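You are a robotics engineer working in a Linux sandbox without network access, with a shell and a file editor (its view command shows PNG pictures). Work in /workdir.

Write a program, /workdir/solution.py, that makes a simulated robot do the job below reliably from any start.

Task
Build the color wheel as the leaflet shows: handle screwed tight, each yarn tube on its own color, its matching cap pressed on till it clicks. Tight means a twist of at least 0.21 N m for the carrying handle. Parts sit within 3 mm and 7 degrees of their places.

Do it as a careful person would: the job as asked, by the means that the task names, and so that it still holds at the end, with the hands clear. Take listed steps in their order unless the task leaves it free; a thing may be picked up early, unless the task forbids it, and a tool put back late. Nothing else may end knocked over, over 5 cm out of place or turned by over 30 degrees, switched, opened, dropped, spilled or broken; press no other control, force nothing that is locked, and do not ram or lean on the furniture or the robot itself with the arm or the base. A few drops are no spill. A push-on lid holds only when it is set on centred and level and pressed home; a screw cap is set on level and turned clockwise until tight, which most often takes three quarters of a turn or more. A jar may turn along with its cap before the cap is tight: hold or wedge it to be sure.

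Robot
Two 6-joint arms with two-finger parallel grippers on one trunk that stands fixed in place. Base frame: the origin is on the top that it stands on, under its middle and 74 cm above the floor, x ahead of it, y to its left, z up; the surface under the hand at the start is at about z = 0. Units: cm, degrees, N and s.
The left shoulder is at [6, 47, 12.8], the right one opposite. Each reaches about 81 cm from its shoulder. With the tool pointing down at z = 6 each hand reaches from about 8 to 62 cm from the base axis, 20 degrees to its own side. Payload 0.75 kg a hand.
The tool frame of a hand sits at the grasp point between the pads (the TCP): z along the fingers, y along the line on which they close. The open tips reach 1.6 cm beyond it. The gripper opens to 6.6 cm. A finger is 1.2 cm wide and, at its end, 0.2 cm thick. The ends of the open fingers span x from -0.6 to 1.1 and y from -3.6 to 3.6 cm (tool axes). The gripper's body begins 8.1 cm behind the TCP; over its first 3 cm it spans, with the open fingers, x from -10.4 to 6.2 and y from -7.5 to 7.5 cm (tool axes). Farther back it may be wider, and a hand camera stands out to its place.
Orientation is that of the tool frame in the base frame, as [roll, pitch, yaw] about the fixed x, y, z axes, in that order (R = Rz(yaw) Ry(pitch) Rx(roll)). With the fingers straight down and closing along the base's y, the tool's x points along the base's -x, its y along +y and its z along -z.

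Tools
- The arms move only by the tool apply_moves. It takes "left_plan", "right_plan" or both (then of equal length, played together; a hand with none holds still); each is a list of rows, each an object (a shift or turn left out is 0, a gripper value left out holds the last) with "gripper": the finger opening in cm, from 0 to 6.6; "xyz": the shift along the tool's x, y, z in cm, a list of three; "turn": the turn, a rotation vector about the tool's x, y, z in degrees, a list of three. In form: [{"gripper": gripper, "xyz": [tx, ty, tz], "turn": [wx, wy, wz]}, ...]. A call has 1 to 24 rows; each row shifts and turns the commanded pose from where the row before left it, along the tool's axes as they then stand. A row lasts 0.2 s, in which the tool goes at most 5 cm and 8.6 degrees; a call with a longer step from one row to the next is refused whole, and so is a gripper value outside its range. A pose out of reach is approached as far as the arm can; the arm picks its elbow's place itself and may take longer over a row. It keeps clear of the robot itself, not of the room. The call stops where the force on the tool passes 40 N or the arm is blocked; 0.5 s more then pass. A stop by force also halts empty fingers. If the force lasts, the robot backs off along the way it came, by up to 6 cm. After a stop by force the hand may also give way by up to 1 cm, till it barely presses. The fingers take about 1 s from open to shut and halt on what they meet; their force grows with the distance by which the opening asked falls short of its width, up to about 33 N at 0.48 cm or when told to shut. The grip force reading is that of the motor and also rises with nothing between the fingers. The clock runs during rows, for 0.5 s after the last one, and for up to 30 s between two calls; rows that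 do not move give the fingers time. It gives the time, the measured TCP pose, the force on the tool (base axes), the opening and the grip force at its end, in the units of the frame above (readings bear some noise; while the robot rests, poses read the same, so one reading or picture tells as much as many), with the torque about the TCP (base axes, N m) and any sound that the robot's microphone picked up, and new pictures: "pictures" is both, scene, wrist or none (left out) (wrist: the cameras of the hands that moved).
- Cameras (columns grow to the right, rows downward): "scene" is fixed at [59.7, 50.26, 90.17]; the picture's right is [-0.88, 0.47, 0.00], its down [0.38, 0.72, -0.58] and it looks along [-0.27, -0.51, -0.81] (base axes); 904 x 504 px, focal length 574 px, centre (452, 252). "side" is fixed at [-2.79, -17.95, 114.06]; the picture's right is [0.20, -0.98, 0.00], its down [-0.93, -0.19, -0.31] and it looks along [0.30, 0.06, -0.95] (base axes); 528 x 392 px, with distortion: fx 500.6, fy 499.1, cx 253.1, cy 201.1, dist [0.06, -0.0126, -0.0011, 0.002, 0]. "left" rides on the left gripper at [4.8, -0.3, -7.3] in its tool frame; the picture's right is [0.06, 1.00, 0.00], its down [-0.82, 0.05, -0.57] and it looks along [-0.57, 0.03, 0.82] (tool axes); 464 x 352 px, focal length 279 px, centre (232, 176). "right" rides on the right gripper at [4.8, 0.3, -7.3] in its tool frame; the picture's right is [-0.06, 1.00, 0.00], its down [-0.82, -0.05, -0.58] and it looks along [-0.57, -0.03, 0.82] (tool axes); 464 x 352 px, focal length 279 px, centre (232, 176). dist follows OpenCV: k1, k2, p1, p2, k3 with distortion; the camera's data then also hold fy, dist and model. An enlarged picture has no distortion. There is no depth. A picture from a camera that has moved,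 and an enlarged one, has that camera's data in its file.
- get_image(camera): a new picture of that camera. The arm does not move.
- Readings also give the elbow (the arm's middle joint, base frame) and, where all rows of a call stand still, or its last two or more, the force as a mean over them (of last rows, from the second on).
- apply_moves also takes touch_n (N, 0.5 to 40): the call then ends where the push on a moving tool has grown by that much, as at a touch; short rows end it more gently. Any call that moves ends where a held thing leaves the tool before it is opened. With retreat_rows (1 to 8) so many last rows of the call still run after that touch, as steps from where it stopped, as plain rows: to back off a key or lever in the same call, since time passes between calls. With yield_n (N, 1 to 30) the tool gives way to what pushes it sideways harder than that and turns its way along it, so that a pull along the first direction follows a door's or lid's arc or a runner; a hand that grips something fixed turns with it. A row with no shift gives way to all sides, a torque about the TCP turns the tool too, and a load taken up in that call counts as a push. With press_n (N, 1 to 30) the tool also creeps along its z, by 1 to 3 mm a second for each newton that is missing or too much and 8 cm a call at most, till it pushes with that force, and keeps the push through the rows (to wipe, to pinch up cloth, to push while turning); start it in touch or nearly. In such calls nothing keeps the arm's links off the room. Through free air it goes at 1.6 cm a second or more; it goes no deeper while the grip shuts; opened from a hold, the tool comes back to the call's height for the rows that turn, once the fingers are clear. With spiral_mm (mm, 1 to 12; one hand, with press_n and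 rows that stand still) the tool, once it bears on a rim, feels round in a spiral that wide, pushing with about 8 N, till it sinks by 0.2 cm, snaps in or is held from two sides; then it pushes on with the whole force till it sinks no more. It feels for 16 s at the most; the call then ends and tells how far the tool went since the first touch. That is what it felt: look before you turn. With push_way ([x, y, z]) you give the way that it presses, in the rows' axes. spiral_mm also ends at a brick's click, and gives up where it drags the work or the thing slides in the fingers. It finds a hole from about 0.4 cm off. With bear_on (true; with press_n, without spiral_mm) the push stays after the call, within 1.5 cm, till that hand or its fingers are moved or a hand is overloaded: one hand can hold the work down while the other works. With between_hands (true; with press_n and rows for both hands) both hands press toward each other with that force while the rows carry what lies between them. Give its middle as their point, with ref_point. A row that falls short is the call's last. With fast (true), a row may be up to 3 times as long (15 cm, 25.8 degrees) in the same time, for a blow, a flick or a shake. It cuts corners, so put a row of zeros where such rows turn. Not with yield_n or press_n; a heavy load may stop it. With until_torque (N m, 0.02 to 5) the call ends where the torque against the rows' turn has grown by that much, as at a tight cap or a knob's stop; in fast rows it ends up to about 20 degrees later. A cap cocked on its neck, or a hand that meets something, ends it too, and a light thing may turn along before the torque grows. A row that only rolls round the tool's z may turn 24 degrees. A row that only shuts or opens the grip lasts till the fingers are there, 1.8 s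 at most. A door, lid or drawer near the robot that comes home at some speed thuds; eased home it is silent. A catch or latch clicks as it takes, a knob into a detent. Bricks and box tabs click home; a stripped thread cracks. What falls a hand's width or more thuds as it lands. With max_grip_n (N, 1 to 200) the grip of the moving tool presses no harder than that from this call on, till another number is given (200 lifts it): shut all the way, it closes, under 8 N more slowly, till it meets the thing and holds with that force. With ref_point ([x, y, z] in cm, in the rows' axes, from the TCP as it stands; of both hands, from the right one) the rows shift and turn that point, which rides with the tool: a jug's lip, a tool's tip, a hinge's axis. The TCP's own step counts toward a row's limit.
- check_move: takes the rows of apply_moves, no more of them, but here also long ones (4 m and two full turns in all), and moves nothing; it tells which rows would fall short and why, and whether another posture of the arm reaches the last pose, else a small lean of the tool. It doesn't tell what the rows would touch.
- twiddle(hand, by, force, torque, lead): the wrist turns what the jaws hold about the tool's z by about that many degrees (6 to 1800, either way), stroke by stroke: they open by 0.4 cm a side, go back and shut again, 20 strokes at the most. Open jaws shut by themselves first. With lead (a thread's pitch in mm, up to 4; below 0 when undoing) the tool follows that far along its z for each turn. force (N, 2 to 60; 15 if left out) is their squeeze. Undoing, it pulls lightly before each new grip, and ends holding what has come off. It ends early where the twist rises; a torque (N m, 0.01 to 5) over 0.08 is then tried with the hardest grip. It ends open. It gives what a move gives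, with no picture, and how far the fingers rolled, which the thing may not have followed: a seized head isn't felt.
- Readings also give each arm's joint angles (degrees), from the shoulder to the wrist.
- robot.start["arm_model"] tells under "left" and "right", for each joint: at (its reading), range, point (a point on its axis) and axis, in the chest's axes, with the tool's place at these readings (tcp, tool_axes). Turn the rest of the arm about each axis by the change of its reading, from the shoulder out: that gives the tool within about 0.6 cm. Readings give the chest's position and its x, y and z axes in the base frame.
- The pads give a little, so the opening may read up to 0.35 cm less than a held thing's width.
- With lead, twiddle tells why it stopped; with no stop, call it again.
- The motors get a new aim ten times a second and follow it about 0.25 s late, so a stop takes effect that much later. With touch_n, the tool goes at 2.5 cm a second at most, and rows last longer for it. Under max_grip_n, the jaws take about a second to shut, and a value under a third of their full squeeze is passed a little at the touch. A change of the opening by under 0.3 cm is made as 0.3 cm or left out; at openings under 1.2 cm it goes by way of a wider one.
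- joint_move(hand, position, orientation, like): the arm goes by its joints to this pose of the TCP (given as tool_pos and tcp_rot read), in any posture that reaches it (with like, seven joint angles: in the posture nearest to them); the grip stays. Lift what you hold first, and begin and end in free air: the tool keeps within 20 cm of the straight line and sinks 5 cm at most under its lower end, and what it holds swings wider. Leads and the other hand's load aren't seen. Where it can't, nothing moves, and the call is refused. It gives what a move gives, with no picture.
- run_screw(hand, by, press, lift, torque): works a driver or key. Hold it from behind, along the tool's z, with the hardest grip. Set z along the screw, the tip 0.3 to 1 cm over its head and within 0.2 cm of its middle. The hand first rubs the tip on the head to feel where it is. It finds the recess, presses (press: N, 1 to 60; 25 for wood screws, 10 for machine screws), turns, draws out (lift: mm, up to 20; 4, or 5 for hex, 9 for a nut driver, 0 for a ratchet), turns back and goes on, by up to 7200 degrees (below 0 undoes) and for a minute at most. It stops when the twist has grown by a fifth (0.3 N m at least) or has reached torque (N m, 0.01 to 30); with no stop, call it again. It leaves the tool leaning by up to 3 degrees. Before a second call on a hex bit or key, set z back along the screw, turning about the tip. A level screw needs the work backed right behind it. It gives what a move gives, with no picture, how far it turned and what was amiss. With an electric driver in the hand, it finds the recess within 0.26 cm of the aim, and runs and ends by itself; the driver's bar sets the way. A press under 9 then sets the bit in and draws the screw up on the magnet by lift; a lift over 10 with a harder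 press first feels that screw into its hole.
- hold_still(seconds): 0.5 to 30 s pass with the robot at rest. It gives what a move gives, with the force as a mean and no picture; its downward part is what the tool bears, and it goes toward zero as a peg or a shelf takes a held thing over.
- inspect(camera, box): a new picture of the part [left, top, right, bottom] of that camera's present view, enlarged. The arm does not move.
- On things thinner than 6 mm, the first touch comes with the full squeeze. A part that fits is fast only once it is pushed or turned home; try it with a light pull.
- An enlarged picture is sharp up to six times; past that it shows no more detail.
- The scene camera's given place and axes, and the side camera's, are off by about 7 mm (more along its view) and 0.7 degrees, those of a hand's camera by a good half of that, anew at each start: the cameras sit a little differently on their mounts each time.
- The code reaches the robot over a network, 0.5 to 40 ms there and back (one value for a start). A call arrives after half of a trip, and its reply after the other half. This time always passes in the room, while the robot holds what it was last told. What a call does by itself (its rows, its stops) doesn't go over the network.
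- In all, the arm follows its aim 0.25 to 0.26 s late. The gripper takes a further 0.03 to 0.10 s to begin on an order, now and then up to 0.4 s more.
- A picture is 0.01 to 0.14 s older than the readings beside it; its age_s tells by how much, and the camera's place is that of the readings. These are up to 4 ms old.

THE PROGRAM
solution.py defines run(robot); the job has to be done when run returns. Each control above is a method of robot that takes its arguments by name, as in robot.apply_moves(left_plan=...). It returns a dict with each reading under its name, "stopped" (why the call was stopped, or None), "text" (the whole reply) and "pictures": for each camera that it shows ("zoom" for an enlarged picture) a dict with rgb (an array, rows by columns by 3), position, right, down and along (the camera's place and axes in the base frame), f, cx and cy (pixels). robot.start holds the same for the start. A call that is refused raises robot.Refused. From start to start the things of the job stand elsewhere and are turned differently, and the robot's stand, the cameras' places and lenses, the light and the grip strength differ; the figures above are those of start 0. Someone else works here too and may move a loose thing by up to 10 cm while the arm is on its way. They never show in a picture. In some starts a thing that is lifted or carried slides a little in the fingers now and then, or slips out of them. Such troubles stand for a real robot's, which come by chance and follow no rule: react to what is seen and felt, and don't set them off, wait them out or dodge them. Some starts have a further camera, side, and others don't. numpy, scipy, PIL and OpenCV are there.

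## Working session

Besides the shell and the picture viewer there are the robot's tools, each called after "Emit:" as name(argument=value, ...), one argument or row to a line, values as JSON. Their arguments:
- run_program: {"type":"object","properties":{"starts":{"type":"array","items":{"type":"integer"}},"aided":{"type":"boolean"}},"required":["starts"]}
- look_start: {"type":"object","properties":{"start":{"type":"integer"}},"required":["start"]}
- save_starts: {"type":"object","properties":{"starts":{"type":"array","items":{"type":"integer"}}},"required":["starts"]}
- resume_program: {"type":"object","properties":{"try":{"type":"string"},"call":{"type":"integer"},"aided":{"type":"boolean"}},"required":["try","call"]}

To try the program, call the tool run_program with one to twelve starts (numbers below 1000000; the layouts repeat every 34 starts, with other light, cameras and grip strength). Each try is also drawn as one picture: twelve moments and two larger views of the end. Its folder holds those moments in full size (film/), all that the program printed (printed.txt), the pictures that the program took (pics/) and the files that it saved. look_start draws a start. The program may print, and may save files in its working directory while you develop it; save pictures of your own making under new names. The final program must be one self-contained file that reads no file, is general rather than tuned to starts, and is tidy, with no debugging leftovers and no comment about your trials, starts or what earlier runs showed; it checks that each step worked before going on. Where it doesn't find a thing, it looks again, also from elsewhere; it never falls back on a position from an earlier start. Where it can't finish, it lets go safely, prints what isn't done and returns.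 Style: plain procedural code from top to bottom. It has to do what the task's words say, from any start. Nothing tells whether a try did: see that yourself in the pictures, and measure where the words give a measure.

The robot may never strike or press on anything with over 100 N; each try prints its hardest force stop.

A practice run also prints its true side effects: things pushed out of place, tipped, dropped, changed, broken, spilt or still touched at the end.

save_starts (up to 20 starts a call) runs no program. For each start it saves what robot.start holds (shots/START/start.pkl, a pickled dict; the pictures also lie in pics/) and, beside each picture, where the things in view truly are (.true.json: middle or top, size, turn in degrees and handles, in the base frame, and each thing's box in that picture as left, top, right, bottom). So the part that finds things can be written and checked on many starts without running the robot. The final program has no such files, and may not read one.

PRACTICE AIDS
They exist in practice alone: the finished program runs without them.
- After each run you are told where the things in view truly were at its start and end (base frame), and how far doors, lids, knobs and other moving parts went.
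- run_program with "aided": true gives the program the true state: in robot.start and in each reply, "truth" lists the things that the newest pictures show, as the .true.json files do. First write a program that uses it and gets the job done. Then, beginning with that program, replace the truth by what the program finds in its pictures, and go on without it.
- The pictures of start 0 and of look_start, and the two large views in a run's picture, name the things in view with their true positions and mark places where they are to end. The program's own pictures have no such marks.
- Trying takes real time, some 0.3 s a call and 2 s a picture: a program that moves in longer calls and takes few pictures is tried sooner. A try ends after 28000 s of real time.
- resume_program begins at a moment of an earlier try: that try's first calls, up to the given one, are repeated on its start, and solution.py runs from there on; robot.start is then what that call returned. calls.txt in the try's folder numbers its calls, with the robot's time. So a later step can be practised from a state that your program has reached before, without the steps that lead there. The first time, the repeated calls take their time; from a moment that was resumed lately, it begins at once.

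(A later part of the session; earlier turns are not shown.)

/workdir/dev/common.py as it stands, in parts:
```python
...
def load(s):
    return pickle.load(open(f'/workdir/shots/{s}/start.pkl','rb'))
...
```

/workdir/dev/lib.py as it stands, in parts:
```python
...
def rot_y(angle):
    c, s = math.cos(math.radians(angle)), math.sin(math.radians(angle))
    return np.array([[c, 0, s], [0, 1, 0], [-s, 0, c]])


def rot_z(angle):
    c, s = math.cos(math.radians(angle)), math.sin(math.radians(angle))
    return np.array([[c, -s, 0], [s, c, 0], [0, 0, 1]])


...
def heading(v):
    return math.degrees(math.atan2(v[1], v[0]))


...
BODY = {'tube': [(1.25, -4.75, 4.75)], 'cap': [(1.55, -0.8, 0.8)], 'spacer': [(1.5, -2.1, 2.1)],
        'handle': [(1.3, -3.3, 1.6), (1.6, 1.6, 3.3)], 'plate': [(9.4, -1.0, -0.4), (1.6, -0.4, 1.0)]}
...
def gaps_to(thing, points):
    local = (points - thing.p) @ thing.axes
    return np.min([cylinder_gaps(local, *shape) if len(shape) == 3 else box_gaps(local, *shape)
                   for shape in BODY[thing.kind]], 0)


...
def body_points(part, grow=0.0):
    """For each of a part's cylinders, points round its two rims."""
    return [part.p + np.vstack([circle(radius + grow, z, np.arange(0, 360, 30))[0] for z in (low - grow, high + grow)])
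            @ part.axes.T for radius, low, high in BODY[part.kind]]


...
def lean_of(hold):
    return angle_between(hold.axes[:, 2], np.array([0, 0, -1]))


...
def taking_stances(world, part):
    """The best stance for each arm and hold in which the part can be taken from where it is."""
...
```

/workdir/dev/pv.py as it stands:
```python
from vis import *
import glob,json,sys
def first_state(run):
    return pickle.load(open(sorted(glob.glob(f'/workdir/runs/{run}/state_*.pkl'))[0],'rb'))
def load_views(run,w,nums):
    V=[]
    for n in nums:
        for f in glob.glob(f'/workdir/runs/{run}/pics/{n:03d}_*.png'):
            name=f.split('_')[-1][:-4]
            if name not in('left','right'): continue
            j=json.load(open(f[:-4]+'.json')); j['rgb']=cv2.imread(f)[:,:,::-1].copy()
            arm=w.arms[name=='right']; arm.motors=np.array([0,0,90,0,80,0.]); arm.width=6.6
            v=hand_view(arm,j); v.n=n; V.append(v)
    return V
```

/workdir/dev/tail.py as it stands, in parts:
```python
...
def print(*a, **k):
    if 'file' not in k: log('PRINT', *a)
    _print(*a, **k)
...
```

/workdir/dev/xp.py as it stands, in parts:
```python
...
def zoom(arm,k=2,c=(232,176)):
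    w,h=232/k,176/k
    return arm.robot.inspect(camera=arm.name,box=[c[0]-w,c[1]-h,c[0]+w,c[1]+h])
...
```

Emit:
run_program(
  starts=[2040,2041,2042,2043,2044,2045,2046,2047,2048,2049,2050,2051],
)

```text
start 2040: the program ran to its end; ended at 1205 s after 935 calls; force stops 0; side effects: none; picture: runs/056_start2040/film.png
truly, at the start (base frame, cm): color wheel base middle [25.8, -11.4, 4.3], turned -7.0 degrees; long spacer middle [33.1, -29.0, 2.9], turned 154.0 degrees; tube guide plate middle [39.0, -49.4, 2.3], turned -179.0 degrees; red yarn tube middle [44.0, 0.7, 1.2], turned 2.0 degrees; orange yarn tube middle [20.7, 6.8, 5.6], turned -61.0 degrees; yellow yarn tube middle [43.5, 32.2, 5.6], turned 93.0 degrees; green yarn tube middle [33.5, 13.7, 5.6], turned 165.0 degrees; blue yarn tube middle [32.4, 24.6, 5.6], turned -107.0 degrees; purple yarn tube middle [23.3, 11.7, 5.6], turned -35.0 degrees; carrying handle middle [45.3, -33.0, 2.3], turned -119.0 degrees; red tube cap middle [37.1, 6.6, 1.6], turned 179.0 degrees; orange tube cap middle [20.7, 25.2, 1.6], turned 175.0 degrees; yellow tube cap middle [29.8, 18.5, 1.6], turned 8.0 degrees; green tube cap middle [38.3, 31.9, 1.6], turned -9.0 degrees; blue tube cap middle [22.6, 34.6, 1.4], turned 148.0 degrees; purple tube cap middle [30.1, 32.3, 1.6], turned -160.0 degrees
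truly, at the end (base frame, cm): color wheel base middle [25.8, -11.4, 4.3], turned -7.0 degrees; long spacer middle [25.8, -11.3, 3.1], turned 140.0 degrees; tube guide plate middle [25.8, -11.4, 6.2], turned 173.0 degrees; red yarn tube middle [26.7, -5.2, 5.8], turned 166.0 degrees; orange yarn tube middle [31.5, -9.0, 5.8], turned 103.0 degrees; yellow yarn tube middle [30.7, -15.2, 5.8], turned -76.0 degrees; green yarn tube middle [25.0, -17.5, 5.8], turned 53.0 degrees; blue yarn tube middle [20.1, -13.7, 5.8], turned 122.0 degrees; purple yarn tube middle [20.9, -7.7, 5.8], turned -6.0 degrees; carrying handle middle [25.8, -11.4, 10.5], turned -58.0 degrees; red tube cap middle [26.7, -5.2, 10.0], turned 58.0 degrees; orange tube cap middle [31.5, -9.0, 10.0], turned -41.0 degrees; yellow tube cap middle [30.7, -15.2, 10.0], turned -112.0 degrees; green tube cap middle [25.0, -17.5, 10.0], turned -40.0 degrees; blue tube cap middle [20.1, -13.7, 10.0], turned 67.0 degrees; purple tube cap middle [20.9, -7.7, 10.0], turned 18.0 degrees
red tube: something orange has come in the way
orange cap: the orange cap is not where it was
blue cap: the blue cap is not where it was
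The color wheel is built.

start 2041: the program ran to its end; ended at 962 s after 749 calls; force stops 0; side effects: none; picture: runs/056_start2041/film.png
truly, at the start (base frame, cm): color wheel base middle [34.6, 1.4, 4.3], turned -83.0 degrees; long spacer middle [45.3, -29.0, 2.9], turned -16.0 degrees; tube guide plate middle [23.0, -28.4, 2.1], turned 120.0 degrees; red yarn tube middle [26.4, 16.4, 5.6], turned -164.0 degrees; orange yarn tube middle [50.4, 20.6, 3.9], turned -18.0 degrees; yellow yarn tube middle [42.8, 42.5, 5.6], turned -98.0 degrees; green yarn tube middle [31.0, 28.7, 5.6], turned -99.0 degrees; blue yarn tube middle [27.4, 35.0, 5.6], turned -24.0 degrees; purple yarn tube middle [20.8, 35.2, 5.6], turned -110.0 degrees; carrying handle middle [39.6, -28.2, 2.3], turned 79.0 degrees; red tube cap middle [23.3, 22.5, 1.6], turned -90.0 degrees; orange tube cap middle [21.7, 27.5, 1.6], turned -52.0 degrees; yellow tube cap middle [42.0, 16.3, 1.6], turned 5.0 degrees; green tube cap middle [21.6, 44.8, 1.3], turned 62.0 degrees; blue tube cap middle [36.9, 18.4, 1.6], turned -78.0 degrees; purple tube cap middle [32.8, 37.6, 1.6], turned 142.0 degrees
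truly, at the end (base frame, cm): color wheel base middle [34.7, 1.7, 4.3], turned -82.0 degrees; long spacer middle [34.6, 1.7, 3.1], turned -13.0 degrees; tube guide plate middle [34.7, 1.7, 6.2], turned 158.0 degrees; red yarn tube middle [40.8, 2.6, 5.8], turned -116.0 degrees; orange yarn tube middle [38.4, -3.2, 5.8], turned -146.0 degrees; yellow yarn tube middle [32.3, -4.1, 5.8], turned 171.0 degrees; green yarn tube middle [28.6, 0.8, 5.8], turned -99.0 degrees; blue yarn tube middle [30.9, 6.6, 5.8], turned -23.0 degrees; purple yarn tube middle [37.0, 7.5, 5.8], turned -154.0 degrees; carrying handle middle [34.7, 1.7, 10.5], turned 46.0 degrees; red tube cap middle [40.8, 2.6, 10.0], turned 135.0 degrees; orange tube cap middle [38.4, -3.2, 10.0], turned 125.0 degrees; yellow tube cap middle [32.3, -4.1, 10.0], turned -11.0 degrees; green tube cap middle [28.6, 0.8, 10.0], turned -163.0 degrees; blue tube cap middle [30.9, 6.6, 10.0], turned 176.0 degrees; purple tube cap middle [37.0, 7.5, 10.0], turned 67.0 degrees
The color wheel is built.

start 2042: the program ran to its end; ended at 1304 s after 1013 calls; force stops 0; side effects: none; picture: runs/056_start2042/film.png
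truly, at the start (base frame, cm): color wheel base middle [29.3, -10.2, 4.3], turned 77.0 degrees; long spacer middle [23.4, -41.4, 2.9], turned -167.0 degrees; tube guide plate middle [38.7, -37.8, 2.4], turned 92.0 degrees; red yarn tube middle [35.2, 33.2, 5.6], turned -104.0 degrees; orange yarn tube middle [28.9, 33.9, 5.6], turned -110.0 degrees; yellow yarn tube middle [21.5, 19.8, 5.6], turned 131.0 degrees; green yarn tube middle [33.7, 1.4, 1.9], turned 173.0 degrees; blue yarn tube middle [52.9, 23.7, 1.3], turned -93.0 degrees; purple yarn tube middle [30.8, 12.1, 5.6], turned -102.0 degrees; carrying handle middle [18.9, -34.5, 1.8], turned 128.0 degrees; red tube cap middle [45.1, 7.6, 1.6], turned 31.0 degrees; orange tube cap middle [23.5, 13.1, 1.6], turned -86.0 degrees; yellow tube cap middle [24.1, 5.6, 1.5], turned 24.0 degrees; green tube cap middle [18.9, 32.3, 1.3], turned -7.0 degrees; blue tube cap middle [28.2, 17.4, 1.6], turned 165.0 degrees; purple tube cap middle [32.1, 22.9, 1.6], turned -99.0 degrees
truly, at the end (base frame, cm): color wheel base middle [29.3, -10.2, 4.3], turned 77.0 degrees; long spacer middle [29.2, -10.2, 3.1], turned -167.0 degrees; tube guide plate middle [29.3, -10.2, 6.2], turned 17.0 degrees; red yarn tube middle [23.3, -8.8, 5.8], turned -104.0 degrees; orange yarn tube middle [27.6, -4.3, 5.8], turned -125.0 degrees; yellow yarn tube middle [33.5, -5.6, 5.8], turned 102.0 degrees; green yarn tube middle [35.3, -11.6, 5.8], turned 76.0 degrees; blue yarn tube middle [31.1, -16.1, 5.8], turned -87.0 degrees; purple yarn tube middle [25.1, -14.7, 5.8], turned 134.0 degrees; carrying handle middle [29.3, -10.2, 10.5], turned -57.0 degrees; red tube cap middle [23.3, -8.8, 10.0], turned 75.0 degrees; orange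 tube cap middle [27.6, -4.3, 10.0], turned -57.0 degrees; yellow tube cap middle [33.5, -5.6, 10.0], turned 134.0 degrees; green tube cap middle [35.3, -11.6, 10.0], turned 150.0 degrees; blue tube cap middle [31.1, -16.1, 10.0], turned -134.0 degrees; purple tube cap middle [25.1, -14.7, 10.0], turned 124.0 degrees
blue tube: the blue tube is not where it was
blue tube: the blue tube is not where it was
The color wheel is built.

start 2043: the program ran to its end; ended at 1223 s after 951 calls; force stops 0; side effects: none; picture: runs/056_start2043/film.png
truly, at the start (base frame, cm): color wheel base middle [20.5, -16.2, 4.3], turned -108.0 degrees; long spacer middle [30.0, -29.9, 1.5], turned -176.0 degrees; tube guide plate middle [28.6, -49.7, 2.5], turned 92.0 degrees; red yarn tube middle [20.2, 2.1, 5.6], turned 105.0 degrees; orange yarn tube middle [52.6, 24.8, 1.2], turned 88.0 degrees; yellow yarn tube middle [52.4, 9.5, 1.2], turned -89.0 degrees; green yarn tube middle [24.6, 27.9, 5.6], turned 158.0 degrees; blue yarn tube middle [28.8, 2.8, 5.6], turned -7.0 degrees; purple yarn tube middle [30.5, 12.6, 5.6], turned -107.0 degrees; carrying handle middle [44.5, -36.8, 2.3], turned 44.0 degrees; red tube cap middle [20.1, 9.2, 1.6], turned 174.0 degrees; orange tube cap middle [39.5, 28.9, 1.6], turned 83.0 degrees; yellow tube cap middle [20.8, 17.6, 1.6], turned 68.0 degrees; green tube cap middle [40.5, 1.8, 1.6], turned -43.0 degrees; blue tube cap middle [32.0, 18.8, 1.6], turned -169.0 degrees; purple tube cap middle [32.6, 27.8, 1.6], turned 165.0 degrees
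truly, at the end (base frame, cm): color wheel base middle [20.5, -16.2, 4.3], turned -108.0 degrees; long spacer middle [20.5, -16.2, 3.1], turned -74.0 degrees; tube guide plate middle [20.5, -16.2, 6.2], turned 72.0 degrees; red yarn tube middle [26.4, -18.1, 5.8], turned 45.0 degrees; orange yarn tube middle [21.8, -22.2, 5.8], turned 94.0 degrees; yellow yarn tube middle [15.9, -20.3, 5.8], turned 95.0 degrees; green yarn tube middle [14.6, -14.3, 5.8], turned 42.0 degrees; blue yarn tube middle [19.2, -10.2, 5.8], turned -97.0 degrees; purple yarn tube middle [25.0, -12.0, 5.8], turned 151.0 degrees; carrying handle middle [20.5, -16.2, 10.5], turned -100.0 degrees; red tube cap middle [26.4, -18.1, 10.0], turned 119.0 degrees; orange tube cap middle [21.8, -22.2, 10.0], turned 38.0 degrees; yellow tube cap middle [15.9, -20.3, 10.0], turned -20.0 degrees; green tube cap middle [14.6, -14.3, 10.0], turned -163.0 degrees; blue tube cap middle [19.2, -10.2, 10.0], turned -32.0 degrees; purple tube cap middle [25.0, -12.0, 10.0], turned -73.0 degrees
spacer: something green has come in the way
handle: the handle is not where it was
The color wheel is built.

start 2044: the program ran to its end; ended at 1013 s after 780 calls; force stops 0; side effects: none; picture: runs/056_start2044/film.png
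truly, at the start (base frame, cm): color wheel base middle [34.2, 1.8, 4.3], turned -91.0 degrees; long spacer middle [33.3, -22.2, 2.9], turned -34.0 degrees; tube guide plate middle [23.0, -35.8, 2.1], turned 9.0 degrees; red yarn tube middle [27.7, 27.2, 5.6], turned -82.0 degrees; orange yarn tube middle [27.3, 32.1, 5.6], turned -105.0 degrees; yellow yarn tube middle [23.3, 20.3, 5.6], turned 142.0 degrees; green yarn tube middle [29.2, 38.9, 5.6], turned -119.0 degrees; blue yarn tube middle [35.9, 29.6, 5.6], turned -88.0 degrees; purple yarn tube middle [45.3, 34.8, 5.6], turned 18.0 degrees; carrying handle middle [44.2, -36.3, 2.3], turned -150.0 degrees; red tube cap middle [29.8, 20.1, 1.6], turned -150.0 degrees; orange tube cap middle [39.8, 42.7, 1.6], turned 149.0 degrees; yellow tube cap middle [37.6, 15.9, 1.6], turned -15.0 degrees; green tube cap middle [45.6, 18.6, 1.6], turned 110.0 degrees; blue tube cap middle [18.9, 35.0, 1.6], turned -55.0 degrees; purple tube cap middle [46.1, 42.3, 1.4], turned 132.0 degrees
truly, at the end (base frame, cm): color wheel base middle [25.5, 3.0, 4.3], turned -92.0 degrees; long spacer middle [25.5, 2.9, 3.1], turned -48.0 degrees; tube guide plate middle [25.5, 2.9, 6.2], turned 29.0 degrees; red yarn tube middle [31.8, 2.8, 5.8], turned -51.0 degrees; orange yarn tube middle [28.5, -2.5, 5.8], turned -120.0 degrees; yellow yarn tube middle [22.3, -2.4, 5.8], turned -143.0 degrees; green yarn tube middle [19.3, 3.1, 5.8], turned -134.0 degrees; blue yarn tube middle [22.5, 8.3, 5.8], turned -88.0 degrees; purple yarn tube middle [28.7, 8.2, 5.8], turned -118.0 degrees; carrying handle middle [25.5, 3.0, 10.5], turned 12.0 degrees; red tube cap middle [31.8, 2.8, 10.0], turned -135.0 degrees; orange tube cap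 middle [28.5, -2.5, 10.0], turned 28.0 degrees; yellow tube cap middle [22.3, -2.4, 10.0], turned 60.0 degrees; green tube cap middle [19.3, 3.1, 10.0], turned 168.0 degrees; blue tube cap middle [22.5, 8.3, 10.0], turned -75.0 degrees; purple tube cap middle [28.7, 8.2, 10.0], turned 152.0 degrees
spacer: the wheel base is not where it was
The color wheel is built.

start 2045: the program ran to its end; ended at 1112 s after 864 calls; force stops 0; side effects: none; picture: runs/056_start2045/film.png
truly, at the start (base frame, cm): color wheel base middle [32.1, 9.5, 4.3], turned -95.0 degrees; long spacer middle [22.1, -4.6, 1.5], turned 0.0 degrees; tube guide plate middle [23.9, -28.3, 2.2], turned -137.0 degrees; red yarn tube middle [26.3, 58.9, 1.2], turned 180.0 degrees; orange yarn tube middle [22.8, 30.0, 5.6], turned -81.0 degrees; yellow yarn tube middle [45.0, 52.4, 5.6], turned 168.0 degrees; green yarn tube middle [17.9, 20.4, 1.3], turned -5.0 degrees; blue yarn tube middle [34.5, 51.6, 5.6], turned 154.0 degrees; purple yarn tube middle [53.4, 38.0, 1.2], turned -90.0 degrees; carrying handle middle [35.0, -12.6, 2.3], turned -24.0 degrees; red tube cap middle [37.5, 26.3, 1.6], turned 73.0 degrees; orange tube cap middle [19.2, 34.5, 1.3], turned 102.0 degrees; yellow tube cap middle [28.6, 37.5, 1.6], turned -113.0 degrees; green tube cap middle [20.7, 39.4, 1.6], turned -171.0 degrees; blue tube cap middle [20.5, 45.8, 1.6], turned -94.0 degrees; purple tube cap middle [32.8, 42.8, 1.6], turned -8.0 degrees
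truly, at the end (base frame, cm): color wheel base middle [32.1, 9.5, 4.3], turned -95.0 degrees; long spacer middle [32.2, 9.5, 3.1], turned -10.0 degrees; tube guide plate middle [32.1, 9.5, 6.2], turned 85.0 degrees; red yarn tube middle [38.3, 8.9, 5.8], turned 53.0 degrees; orange yarn tube middle [34.7, 3.8, 5.8], turned -65.0 degrees; yellow yarn tube middle [28.5, 4.4, 5.8], turned 168.0 degrees; green yarn tube middle [25.9, 10.1, 5.8], turned 31.0 degrees; blue yarn tube middle [29.5, 15.0, 5.8], turned 109.0 degrees; purple yarn tube middle [35.6, 14.5, 5.8], turned 20.0 degrees; carrying handle middle [32.1, 9.5, 10.5], turned -34.0 degrees; red tube cap middle [38.3, 8.9, 10.0], turned -34.0 degrees; orange tube cap middle [34.7, 3.8, 10.0], turned -121.0 degrees; yellow tube cap middle [28.5, 4.4, 10.0], turned -84.0 degrees; green tube cap middle [25.9, 10.1, 10.0], turned -168.0 degrees; blue tube cap middle [29.5, 15.0, 10.0], turned -139.0 degrees; purple tube cap middle [35.6, 14.5, 10.0], turned 6.0 degrees
handle: the handle is not where it was
The color wheel is built.

start 2046: the program ran to its end; ended at 503 s after 382 calls; force stops 0; side effects: none; picture: runs/056_start2046/film.png
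truly, at the start (base frame, cm): color wheel base middle [24.8, -6.1, 4.3], turned -6.0 degrees; long spacer middle [21.8, -25.6, 2.9], turned -21.0 degrees; tube guide plate middle [27.1, -42.5, 2.4], turned -66.0 degrees; red yarn tube middle [27.6, 35.8, 5.6], turned 62.0 degrees; orange yarn tube middle [27.0, 11.9, 5.6], turned -115.0 degrees; yellow yarn tube middle [46.3, 30.2, 5.6], turned 83.0 degrees; green yarn tube middle [51.9, 19.7, 1.2], turned -88.0 degrees; blue yarn tube middle [21.5, 14.4, 5.6], turned -60.0 degrees; purple yarn tube middle [44.6, 11.9, 5.6], turned 153.0 degrees; carrying handle middle [31.2, -25.5, 2.3], turned -128.0 degrees; red tube cap middle [36.4, 37.7, 1.6], turned -23.0 degrees; orange tube cap middle [32.2, 30.3, 1.6], turned 86.0 degrees; yellow tube cap middle [44.0, 38.2, 1.6], turned -88.0 degrees; green tube cap middle [20.3, 38.7, 1.3], turned -142.0 degrees; blue tube cap middle [37.0, 10.3, 1.3], turned -110.0 degrees; purple tube cap middle [23.6, 30.2, 1.6], turned -101.0 degrees
truly, at the end (base frame, cm): color wheel base middle [24.8, -6.1, 4.3], turned -6.0 degrees; long spacer middle [24.8, -6.0, 3.1], turned -64.0 degrees; tube guide plate middle [24.8, -6.0, 6.2], turned -66.0 degrees; red yarn tube middle [27.6, 35.8, 5.6], turned 62.0 degrees; orange yarn tube middle [27.0, 11.9, 5.6], turned -115.0 degrees; yellow yarn tube middle [46.3, 30.2, 5.6], turned 83.0 degrees; green yarn tube middle [51.9, 19.7, 1.2], turned -88.0 degrees; blue yarn tube middle [21.5, 14.4, 5.6], turned -60.0 degrees; purple yarn tube middle [44.6, 11.9, 5.6], turned 153.0 degrees; carrying handle middle [48.4, -2.4, 1.5], turned -168.0 degrees; red tube cap middle [36.4, 37.7, 1.6], turned -23.0 degrees; orange tube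 cap middle [32.2, 30.3, 1.6], turned 86.0 degrees; yellow tube cap middle [44.0, 38.2, 1.6], turned -88.0 degrees; green tube cap middle [20.3, 38.7, 1.3], turned -142.0 degrees; blue tube cap middle [37.0, 10.3, 1.3], turned -110.0 degrees; purple tube cap middle [23.6, 30.2, 1.6], turned -101.0 degrees
handle: the right arm was stopped: stopped in row 4 (right hand): the held thing left the tool; the commanded pose is now the measured one
handle: there is no way to take the handle
handle: there is no way to take the handle
handle: there is no way to take the handle
handle: there is no way to take the handle
handle: there is no way to take the handle
handle: there is no way to take the handle
handle: there is no way to take the handle
handle: there is no way to take the handle
handle: there is no way to take the handle
handle: there is no way to take the handle
handle: there is no way to take the handle
handle: there is no way to take the handle
handle: there is no way to take the handle
handle: there is no way to take the handle
handle: there is no way to take the handle
handle: there is no way to take the handle
handle: there is no way to take the handle
Stopped: gave up on the handle.
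Not done: handle, red tube, orange tube, yellow tube, purple tube, blue tube, green tube, red cap, orange cap, yellow cap, purple cap, blue cap, green cap.

start 2047: the program ran to its end; ended at 1123 s after 892 calls; force stops 0; side effects: none; picture: runs/056_start2047/film.png
truly, at the start (base frame, cm): color wheel base middle [27.2, -10.5, 4.3], turned 36.0 degrees; long spacer middle [22.1, -35.0, 2.9], turned -109.0 degrees; tube guide plate middle [37.9, -38.7, 2.6], turned -176.0 degrees; red yarn tube middle [28.8, 30.4, 5.6], turned 96.0 degrees; orange yarn tube middle [52.1, 18.3, 1.2], turned 91.0 degrees; yellow yarn tube middle [26.1, 12.5, 5.6], turned 136.0 degrees; green yarn tube middle [14.4, 24.7, 1.2], turned -89.0 degrees; blue yarn tube middle [53.1, 32.6, 1.2], turned -89.0 degrees; purple yarn tube middle [42.0, 33.9, 5.6], turned -60.0 degrees; carrying handle middle [20.4, -43.2, 2.2], turned 161.0 degrees; red tube cap middle [18.8, 13.3, 1.3], turned 117.0 degrees; orange tube cap middle [20.2, 34.4, 1.2], turned -170.0 degrees; yellow tube cap middle [28.8, 25.0, 1.6], turned -57.0 degrees; green tube cap middle [33.9, 8.4, 1.6], turned -91.0 degrees; blue tube cap middle [23.5, 19.2, 1.6], turned 109.0 degrees; purple tube cap middle [29.5, 20.0, 1.6], turned -90.0 degrees
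truly, at the end (base frame, cm): color wheel base middle [27.2, -10.5, 4.3], turned 36.0 degrees; long spacer middle [27.2, -10.6, 3.1], turned -140.0 degrees; tube guide plate middle [27.2, -10.5, 6.2], turned -144.0 degrees; red yarn tube middle [23.6, -5.5, 5.8], turned 95.0 degrees; orange yarn tube middle [29.7, -4.8, 5.8], turned -78.0 degrees; yellow yarn tube middle [33.3, -9.9, 5.8], turned -122.0 degrees; green yarn tube middle [30.8, -15.5, 5.8], turned 175.0 degrees; blue yarn tube middle [24.7, -16.2, 5.8], turned -137.0 degrees; purple yarn tube middle [21.0, -11.2, 5.8], turned -74.0 degrees; carrying handle middle [27.2, -10.5, 10.5], turned 44.0 degrees; red tube cap middle [23.6, -5.5, 10.0], turned -79.0 degrees; orange tube cap middle [29.7, -4.8, 10.0], turned 103.0 degrees; yellow tube cap middle [33.3, -9.9, 10.0], turned -80.0 degrees; green tube cap middle [30.8, -15.5, 10.0], turned 44.0 degrees; blue tube cap middle [24.6, -16.2, 10.0], turned 45.0 degrees; purple tube cap middle [21.0, -11.2, 10.0], turned 160.0 degrees
The color wheel is built.

start 2048: the program ran to its end; ended at 997 s after 789 calls; force stops 0; side effects: none; picture: runs/056_start2048/film.png
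truly, at the start (base frame, cm): color wheel base middle [34.4, 7.4, 4.3], turned -19.0 degrees; long spacer middle [46.4, -12.3, 2.9], turned -73.0 degrees; tube guide plate middle [19.7, -23.0, 1.8], turned 158.0 degrees; red yarn tube middle [36.1, 28.2, 5.6], turned 2.0 degrees; orange yarn tube middle [36.8, 32.5, 5.6], turned -90.0 degrees; yellow yarn tube middle [23.7, 27.9, 5.6], turned -59.0 degrees; green yarn tube middle [29.0, 38.0, 5.6], turned -38.0 degrees; blue yarn tube middle [45.7, 52.0, 5.6], turned 137.0 degrees; purple yarn tube middle [24.2, 53.0, 5.6], turned 94.0 degrees; carrying handle middle [45.1, -27.3, 2.3], turned -124.0 degrees; red tube cap middle [18.7, 26.2, 1.2], turned -89.0 degrees; orange tube cap middle [36.3, 52.5, 1.6], turned 56.0 degrees; yellow tube cap middle [27.6, 32.7, 1.6], turned 175.0 degrees; green tube cap middle [27.9, 43.5, 1.6], turned 90.0 degrees; blue tube cap middle [23.3, 47.5, 1.6], turned -90.0 degrees; purple tube cap middle [29.6, 27.0, 1.6], turned 113.0 degrees
truly, at the end (base frame, cm): color wheel base middle [34.4, 7.5, 4.3], turned -19.0 degrees; long spacer middle [34.4, 7.5, 3.1], turned -72.0 degrees; tube guide plate middle [34.4, 7.5, 6.2], turned 101.0 degrees; red yarn tube middle [36.4, 13.3, 5.8], turned 32.0 degrees; orange yarn tube middle [40.4, 8.7, 5.8], turned -76.0 degrees; yellow yarn tube middle [38.5, 2.8, 5.8], turned -43.0 degrees; green yarn tube middle [32.3, 1.6, 5.8], turned -99.0 degrees; blue yarn tube middle [28.3, 6.3, 5.8], turned 122.0 degrees; purple yarn tube middle [30.3, 12.1, 5.8], turned 51.0 degrees; carrying handle middle [34.4, 7.5, 10.5], turned 105.0 degrees; red tube cap middle [36.4, 13.3, 10.0], turned -9.0 degrees; orange tube cap middle [40.4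, 8.7, 10.0], turned 1.0 degrees; yellow tube cap middle [38.5, 2.8, 10.0], turned -170.0 degrees; green tube cap middle [32.3, 1.6, 10.0], turned 30.0 degrees; blue tube cap middle [28.3, 6.3, 10.0], turned -75.0 degrees; purple tube cap middle [30.3, 12.1, 10.0], turned 148.0 degrees
orange cap: the orange cap is not where it was
The color wheel is built.

start 2049: the program ran to its end; ended at 1040 s after 790 calls; force stops 0; side effects: none; picture: runs/056_start2049/film.png
truly, at the start (base frame, cm): color wheel base middle [25.3, -1.2, 4.3], turned -163.0 degrees; long spacer middle [31.4, -15.4, 1.5], turned -179.0 degrees; tube guide plate middle [37.5, -40.0, 2.6], turned 77.0 degrees; red yarn tube middle [46.2, 32.6, 5.6], turned 150.0 degrees; orange yarn tube middle [38.1, 16.7, 5.6], turned -13.0 degrees; yellow yarn tube middle [36.7, 41.5, 5.6], turned -128.0 degrees; green yarn tube middle [46.1, 17.4, 5.6], turned 20.0 degrees; blue yarn tube middle [21.9, 26.4, 5.6], turned 152.0 degrees; purple yarn tube middle [42.8, 37.6, 5.6], turned -88.0 degrees; carrying handle middle [23.2, -37.9, 2.3], turned 118.0 degrees; red tube cap middle [20.4, 20.0, 1.6], turned -94.0 degrees; orange tube cap middle [19.7, 42.9, 1.3], turned -25.0 degrees; yellow tube cap middle [28.1, 35.3, 1.6], turned -78.0 degrees; green tube cap middle [26.7, 42.9, 1.6], turned -144.0 degrees; blue tube cap middle [46.6, 44.1, 1.2], turned 130.0 degrees; purple tube cap middle [21.5, 33.2, 1.6], turned -37.0 degrees
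truly, at the end (base frame, cm): color wheel base middle [25.3, -1.2, 4.3], turned -163.0 degrees; long spacer middle [25.4, -1.2, 3.1], turned 81.0 degrees; tube guide plate middle [25.3, -1.3, 6.2], turned 77.0 degrees; red yarn tube middle [27.2, -7.2, 5.8], turned 116.0 degrees; orange yarn tube middle [21.1, -5.8, 5.8], turned 28.0 degrees; yellow yarn tube middle [19.3, 0.1, 5.8], turned -128.0 degrees; green yarn tube middle [23.5, 4.6, 5.8], turned 4.0 degrees; blue yarn tube middle [29.5, 3.3, 5.8], turned -147.0 degrees; purple yarn tube middle [31.4, -2.7, 5.8], turned -104.0 degrees; carrying handle middle [25.3, -1.2, 10.5], turned 129.0 degrees; red tube cap middle [27.2, -7.2, 10.0], turned 95.0 degrees; orange tube cap middle [21.1, -5.8, 10.0], turned -29.0 degrees; yellow tube cap middle [19.3, 0.1, 10.0], turned -60.0 degrees; green tube cap middle [23.5, 4.6, 10.0], turned -178.0 degrees; blue tube cap middle [29.5, 3.3, 10.0], turned 101.0 degrees; purple tube cap middle [31.4, -2.7, 10.0], turned 176.0 degrees
orange cap: the orange cap does not sit in the hand as it should
The color wheel is built.

start 2050: the program ran to its end; ended at 1025 s after 811 calls; force stops 0; side effects: none; picture: runs/056_start2050/film.png
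truly, at the start (base frame, cm): color wheel base middle [23.1, -4.3, 4.3], turned 95.0 degrees; long spacer middle [27.0, -44.8, 2.9], turned -9.0 degrees; tube guide plate middle [40.8, -41.7, 2.3], turned -1.0 degrees; red yarn tube middle [19.9, 29.5, 5.6], turned -177.0 degrees; orange yarn tube middle [24.2, 25.2, 5.6], turned -51.0 degrees; yellow yarn tube middle [30.4, 32.2, 5.6], turned -180.0 degrees; green yarn tube middle [50.3, 19.0, 4.3], turned -72.0 degrees; blue yarn tube middle [52.9, 36.6, 1.3], turned -87.0 degrees; purple yarn tube middle [30.3, 37.0, 5.6], turned 61.0 degrees; carrying handle middle [37.1, -23.9, 2.0], turned 54.0 degrees; red tube cap middle [26.7, 14.9, 1.6], turned -9.0 degrees; orange tube cap middle [29.0, 22.1, 1.6], turned 81.0 degrees; yellow tube cap middle [35.4, 12.9, 1.6], turned -29.0 degrees; green tube cap middle [19.3, 17.7, 1.4], turned 31.0 degrees; blue tube cap middle [42.5, 37.5, 1.6], turned 32.0 degrees; purple tube cap middle [23.0, 34.7, 1.6], turned 64.0 degrees
truly, at the end (base frame, cm): color wheel base middle [23.1, -4.3, 4.3], turned 95.0 degrees; long spacer middle [23.0, -4.4, 3.1], turned 3.0 degrees; tube guide plate middle [23.1, -4.4, 6.2], turned 35.0 degrees; red yarn tube middle [16.9, -5.0, 5.8], turned -148.0 degrees; orange yarn tube middle [19.5, 0.7, 5.8], turned -35.0 degrees; yellow yarn tube middle [25.7, 1.3, 5.8], turned 91.0 degrees; green yarn tube middle [29.2, -3.8, 5.8], turned 134.0 degrees; blue yarn tube middle [26.6, -9.4, 5.8], turned -179.0 degrees; purple yarn tube middle [20.5, -10.0, 5.8], turned -63.0 degrees; carrying handle middle [23.1, -4.3, 10.5], turned 119.0 degrees; red tube cap middle [16.9, -5.0, 10.0], turned 36.0 degrees; orange tube cap middle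 [19.5, 0.7, 10.0], turned 96.0 degrees; yellow tube cap middle [25.7, 1.3, 10.0], turned -77.0 degrees; green tube cap middle [29.2, -3.8, 10.0], turned -3.0 degrees; blue tube cap middle [26.6, -9.4, 10.0], turned 78.0 degrees; purple tube cap middle [20.5, -10.0, 10.0], turned -176.0 degrees
The color wheel is built.

start 2051: the program ran to its end; ended at 1082 s after 855 calls; force stops 0; side effects: none; picture: runs/056_start2051/film.png
truly, at the start (base frame, cm): color wheel base middle [34.1, -10.6, 4.3], turned -103.0 degrees; long spacer middle [26.6, -25.2, 1.5], turned 176.0 degrees; tube guide plate middle [34.6, -48.1, 2.6], turned -88.0 degrees; red yarn tube middle [44.4, 8.7, 5.6], turned 37.0 degrees; orange yarn tube middle [28.8, 33.2, 5.6], turned -88.0 degrees; yellow yarn tube middle [47.5, 40.4, 1.2], turned 172.0 degrees; green yarn tube middle [35.9, 1.0, 2.0], turned -166.0 degrees; blue yarn tube middle [21.1, 19.0, 5.6], turned -13.0 degrees; purple yarn tube middle [27.1, 26.3, 5.6], turned 168.0 degrees; carrying handle middle [35.9, -31.1, 2.3], turned -117.0 degrees; red tube cap middle [24.8, 6.5, 1.6], turned 93.0 degrees; orange tube cap middle [20.6, 12.8, 1.6], turned -161.0 degrees; yellow tube cap middle [30.1, 6.3, 1.6], turned -163.0 degrees; green tube cap middle [22.0, 34.5, 1.4], turned -7.0 degrees; blue tube cap middle [20.7, 25.3, 1.6], turned 19.0 degrees; purple tube cap middle [26.9, 21.6, 1.6], turned 101.0 degrees
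truly, at the end (base frame, cm): color wheel base middle [34.1, -10.6, 4.3], turned -103.0 degrees; long spacer middle [34.2, -10.6, 3.1], turned -15.0 degrees; tube guide plate middle [34.1, -10.6, 6.2], turned -43.0 degrees; red yarn tube middle [40.1, -12.0, 5.8], turned -89.0 degrees; orange yarn tube middle [36.0, -16.5, 5.8], turned 169.0 degrees; yellow yarn tube middle [29.9, -15.1, 5.8], turned -124.0 degrees; green yarn tube middle [28.1, -9.2, 5.8], turned 152.0 degrees; blue yarn tube middle [32.4, -4.7, 5.8], turned 17.0 degrees; purple yarn tube middle [38.4, -6.1, 5.8], turned 91.0 degrees; carrying handle middle [34.1, -10.6, 10.5], turned -97.0 degrees; red tube cap middle [40.1, -12.0, 10.0], turned 60.0 degrees; orange tube cap middle [36.0, -16.5, 10.0], turned 151.0 degrees; yellow tube cap middle [29.9, -15.1, 10.0], turned 32.0 degrees; green tube cap middle [28.1, -9.2, 10.0], turned -129.0 degrees; blue tube cap middle [32.4, -4.7, 10.0], turned -149.0 degrees; purple tube cap middle [38.4, -6.1, 10.0], turned -69.0 degrees
blue cap: the blue cap is not where it was
The color wheel is built.
```

View /workdir/runs/056_start2046/film.png

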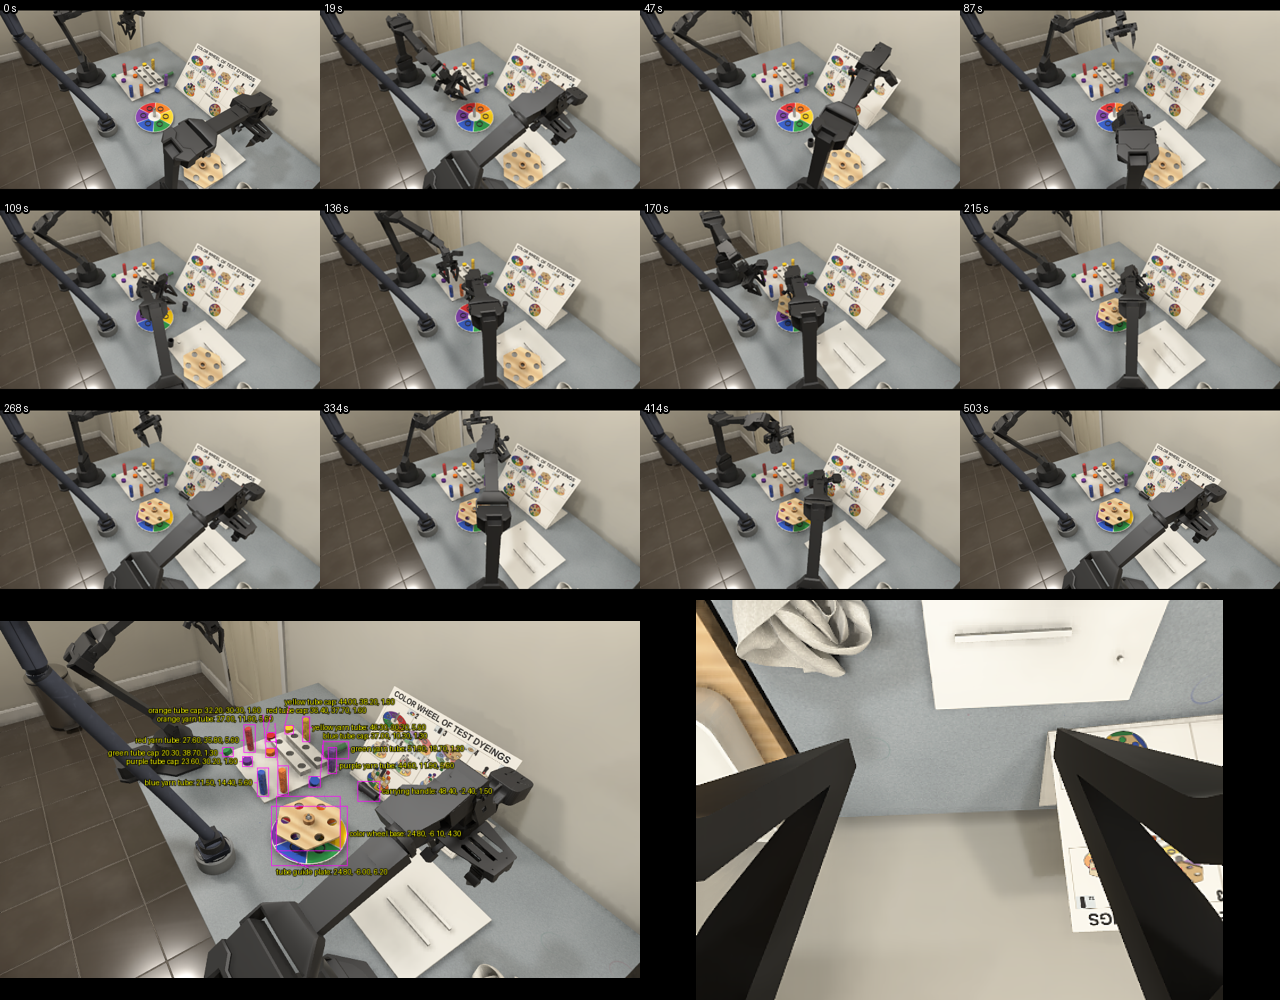

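```bash
cd /workdir/runs/056_start2046; ls; awk 'NR>170 && NR<260' calls.txt | awk '{printf "%s:%s:%s ", $1,$2,substr($4,1,1)}'; echo; ls pics | tail -5; ls -d ../*start6 ../*start40 ../*start108 ../*start142 ../*start414 2>/dev/null
```

```text
calls.txt
film
film.png
pics
printed.txt
solution.py
171:205.8:a 172:205.9:g 173:209.5:a 174:209.5:g 175:211.0:a 176:211.0:g 177:212.6:a 178:212.6:g 179:215.0:a 180:215.1:i 181:216.6:a 182:216.7:i 183:222.3:a 184:222.3:g 185:223.9:a 186:224.0:g 187:226.8:a 188:226.8:g 189:228.5:a 190:228.5:g 191:230.4:a 192:230.4:i 193:232.6:a 194:232.7:i 195:237.0:a 196:238.7:a 197:238.8:g 198:241.8:a 199:241.8:g 200:243.9:a 201:243.9:g 202:247.1:a 203:247.2:g 204:249.5:a 205:249.5:i 206:251.1:a 207:251.1:i 208:253.9:a 209:253.9:g 210:258.0:a 211:258.0:g 212:261.3:a 213:262.7:a 214:262.7:g 215:265.4:a 216:267.6:a 217:267.6:g 218:270.7:a 219:270.8:i 220:273.8:a 221:273.8:i 222:276.6:a 223:276.7:g 224:278.1:a 225:278.1:g 226:282.2:a 227:282.2:g 228:284.0:a 229:284.1:g 230:286.1:a 231:286.2:i 232:288.0:a 233:288.0:i 234:291.0:a 235:291.0:g 236:295.3:a 237:295.3:g 238:296.7:a 239:296.8:g 240:299.3:a 241:300.8:a 242:300.9:g 243:303.9:a 244:307.0:a 245:307.1:i 246:308.4:a 247:308.5:i 248:311.3:a 249:311.4:g 250:313.2:a 251:313.2:g 252:316.2:a 253:316.3:g 254:318.1:a 255:318.1:g 256:320.1:a 257:320.1:i 258:322.1:a 259:322.2:i 
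418_right.png
420_left.json
420_left.png
423_zoom.json
423_zoom.png
../007_start6
../008_start6
../009_start6
../010_start6
../011_start6
../012_start6
../013_start6
../014_start6
../015_start6
../016_start6
../017_start6
../018_start40
../018_start6
../019_start40
../032_start108
../033_start142
../050_start414
```

```bash
cd /workdir/dev; ls ../runs/050_start414/state_* | head -4; cat > t72.py <<'EOF'
from pv import *
import lib
fs=sorted(glob.glob('/workdir/runs/050_start414/state_*.pkl'))
for f in fs:
    w=pickle.load(open(f,'rb'))
    if w.plate.done: break
print(f,w.wheel,[(t.kind,t.p.round(1),round(heading(t.axes[:,1])-90)) for t in w.fixtures], BODY['handle'])
h=w.handle
for hd in (12,192,-78,102):
  for x in (48.4,47.5,46.5,45):
    h.p=np.array([x,-2.4,1.5]); h.axes=rot_z(hd)@rot_y(90)
    st=taking_stances(w,h)
    leaf=[t for t in w.fixtures if 'leaflet' in t.kind][0]
    print(hd,x,'gap',round(float(gaps_to(leaf,np.vstack(body_points(h))).min()),1),len(st),[(s.arm.name,round(s.cost,1),round(lean_of(s.hold)),round(float(s.tool[2,2]),2)) for s in st[:4]])
EOF
python t72.py; python - <<'EOF'
import glob,json
fs=sorted(glob.glob('/workdir/runs/056_start2046/pics/*zoom.png')); print([f[-12:-9] for f in fs][-30:])
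EOF
```

```text
../runs/050_start414/state_0059.pkl
../runs/050_start414/state_0082.pkl
../runs/050_start414/state_0126.pkl
../runs/050_start414/state_0160.pkl
/workdir/runs/050_start414/state_0160.pkl [24.73 -6.32 83.74] [('pole', array([0., 0., 0.]), 0), ('arm base', array([ 6., 47.,  0.]), 0), ('arm base', array([  6., -47.,   0.]), 0), ('wheel', array([24.7, -6.3,  0. ]), 0), ('board', array([33.5, 24.7,  0. ]), 0), ('racks', array([33.5, 24.7,  0. ]), 0), ('board', array([ 32.9, -37.3,   0. ]), -1), ('pegs', array([ 32.9, -37.3,   0. ]), -1), ('leaflet', array([ 50.3, -13.3,   0. ]), 3)] [(1.3, -3.3, 1.6), (1.6, 1.6, 3.3)]
12 48.4 gap -1.8 10 [('right', np.float64(1.4), 110, -0.94), ('right', np.float64(2.4), 110, -0.94), ('right', np.float64(2.9), 130, -0.77), ('right', np.float64(4.1), 90, -0.97)]
12 47.5 gap -1.0 9 [('right', np.float64(0.8), 110, -0.94), ('right', np.float64(1.4), 110, -0.94), ('right', np.float64(1.4), 130, -0.77), ('right', np.float64(3.8), 110, -0.94)]
12 46.5 gap -0.1 15 [('right', np.float64(0.8), 110, -0.94), ('right', np.float64(1.4), 110, -0.94), ('right', np.float64(2.0), 130, -0.77), ('right', np.float64(2.2), 90, -1.0)]
12 45 gap 1.2 16 [('right', np.float64(0.2), 110, -0.94), ('right', np.float64(0.8), 110, -0.94), ('right', np.float64(0.8), 130, -0.77), ('left', np.float64(1.4), 130, -0.77)]
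192 48.4 gap -1.6 8 [('right', np.float64(0.5), 60, -0.87), ('right', np.float64(1.1), 60, -0.87), ('right', np.float64(2.7), 45, -0.71), ('right', np.float64(2.9), 90, -0.97)]
192 47.5 gap -0.8 6 [('right', np.float64(0.5), 60, -0.87), ('right', np.float64(1.1), 60, -0.87), ('right', np.float64(2.8), 90, -0.97), ('right', np.float64(3.7), 90, -0.97)]
192 46.5 gap 0.0 12 [('right', np.float64(1.0), 90, -1.0), ('right', np.float64(1.1), 60, -0.87), ('left', np.float64(3.0), 90, -0.97), ('right', np.float64(3.0), 60, -0.87)]
192 45 gap 1.3 11 [('right', np.float64(0.6), 90, -1.0), ('right', np.float64(0.8), 90, -1.0), ('right', np.float64(1.5), 60, -0.87), ('right', np.float64(1.7), 60, -0.87)]
-78 48.4 gap -0.1 0 []
-78 47.5 gap 0.6 9 [('left', np.float64(4.1), 110, -0.94), ('right', np.float64(4.3), 90, -0.97), ('right', np.float64(4.6), 60, -0.84), ('right', np.float64(4.7), 90, -0.97)]
-78 46.5 gap 1.5 16 [('left', np.float64(2.0), 110, -0.94), ('right', np.float64(2.4), 90, -0.97), ('right', np.float64(2.6), 90, -0.97), ('right', np.float64(3.0), 60, -0.84)]
-78 45 gap 2.8 23 [('right', np.float64(0.8), 90, -1.0), ('left', np.float64(0.9), 110, -0.94), ('right', np.float64(1.0), 90, -1.0), ('right', np.float64(2.4), 60, -0.87)]
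102 48.4 gap 0.2 0 []
102 47.5 gap 0.9 8 [('right', np.float64(2.9), 110, -0.91), ('right', np.float64(3.1), 90, -0.97), ('right', np.float64(4.4), 110, -0.91), ('right', np.float64(4.4), 90, -0.97)]
102 46.5 gap 1.8 16 [('right', np.float64(2.9), 110, -0.91), ('right', np.float64(2.9), 90, -0.97), ('right', np.float64(3.0), 90, -0.97), ('right', np.float64(3.3), 90, -0.97)]
102 45 gap 3.1 21 [('right', np.float64(0.3), 110, -0.94), ('right', np.float64(0.4), 110, -0.94), ('right', np.float64(0.8), 110, -0.94), ('right', np.float64(1.0), 110, -0.94)]
['207', '209', '220', '222', '234', '236', '250', '252', '263', '265', '278', '280', '291', '293', '305', '307', '319', '332', '334', '347', '349', '360', '362', '364', '375', '386', '389', '400', '410', '423']
```

```bash
cd /workdir/dev; grep -n -A22 "^def hand_view" ../src/30_camera.py; grep -n -A26 "^def solve_calibration" ../src/40_wheel.py; ls ../runs/056_start2046/pics | head -12 | tr '\n' ' '; grep -n -A8 "^def new_part" ../src/50_parts.py; sed -n 150,172p ../runs/056_start2046/calls.txt | awk '{printf "%s:%s:%s ", $1,$2,substr($4,1,1)}'
```

```text
32:def hand_view(arm, picture):
33-    view = as_view(picture)
34-    axes = Rotation.from_matrix(view.axes @ CAMERA_AXES[arm.name].T).as_matrix()
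35-    motors = inverse(SHOULDER[arm.name], view.place - axes @ CAMERA_PLACE[arm.name], axes, arm.motors)
36-    view.motors = arm.motors if motors is None else motors
37-    view.hand, view.given_f, view.width, view.balance = arm.name, view.f, arm.width, arm.balance
38-    apply_calibration(view, arm.error)
39-    return view
40-
41-
42-def look(arm):
43-    return hand_view(arm, arm.robot.get_image(camera=arm.name)['pictures'][arm.name])
44-
45-
46-def project(view, points):
47-    local = (np.asarray(points, float) - view.place) @ view.axes
48-    return view.centre + view.f * local[..., :2] / np.maximum(local[..., 2:], 0.5)
49-
50-
51-def rays(view, pixels):
52-    flat = (np.asarray(pixels, float) - view.centre) / view.f
53-    return unit(np.concatenate([flat, np.ones_like(flat[..., :1])], -1) @ view.axes.T)
54-
76:def solve_calibration(arms, sightings, wheel):
77-    """Fit both arms' errors and the wheel's pose to all sightings; gives each one's median miss."""
78-    size = len(ERROR_SPREAD)
79-
80-    def misses(x):
81-        errors = {arm.name: x[k * size:(k + 1) * size] * ERROR_SPREAD for k, arm in enumerate(arms)}
82-        for view, _ in sightings:
83-            apply_calibration(view, errors[view.hand])
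84-        return [edge_misses(view, x[-3:], edges) for view, edges in sightings]
85-
86-    def residuals(x):
87-        return np.concatenate([np.concatenate(misses(x)) / 0.9, x[:-3]])
88-
89-    x = np.concatenate([arm.error / ERROR_SPREAD for arm in arms] + [wheel])
90-    x = least_squares(residuals, x, max_nfev=8).x
91-    x = least_squares(residuals, x, loss='soft_l1', f_scale=1.0, max_nfev=12).x
92-    for k, arm in enumerate(arms):
93-        arm.error = x[k * size:(k + 1) * size] * ERROR_SPREAD
94-        update_pose(arm)
95-    return x[-3:], [np.median(np.abs(m)) for m in misses(x)]
96-
97-
98-def telling_postures(arm, wheel, count, allowed):
99-    """Postures that look at the wheel and together tell most about the arm's errors."""
100-    rng = np.random.default_rng(0)
101-    middle = at_height(wheel, WHEEL_TOP)
102-    marks = middle + 10 * np.array([direction(a) for a in range(0, 360, 60)])
000_left.json 000_left.png 000_right.json 000_right.png 000_scene.json 000_scene.png 000_side.json 000_side.png 001_scene.json 001_scene.png 004_left.json 004_left.png 18:def new_part(kind, color, p=None, axes=None):
19-    """A part; while it is lost it has no pose but a last place. Shunned are the grasps that have failed on it."""
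20-    return Record(kind=kind, color=color, name=kind if color is None else f'{color} {kind}', p=p, axes=axes,
21-                  done=False, fastened=False, oriented=False, mendings=0, last=None, shunned=[], false_leads=[])
22-
23-
24-def axes_along(up):
25-    return turn_onto(UP, unit(up))
26-
150:179.6:a 151:180.4:a 152:181.1:a 153:181.9:a 154:182.6:a 155:183.8:a 156:185.3:a 157:185.3:i 158:188.0:a 159:188.1:i 160:191.5:a 161:191.6:g 162:193.1:a 163:193.1:g 164:194.1:a 165:194.8:a 166:196.0:a 167:197.3:a 168:200.2:a 169:202.1:a 170:203.5:a 171:205.8:a 172:205.9:g 
```

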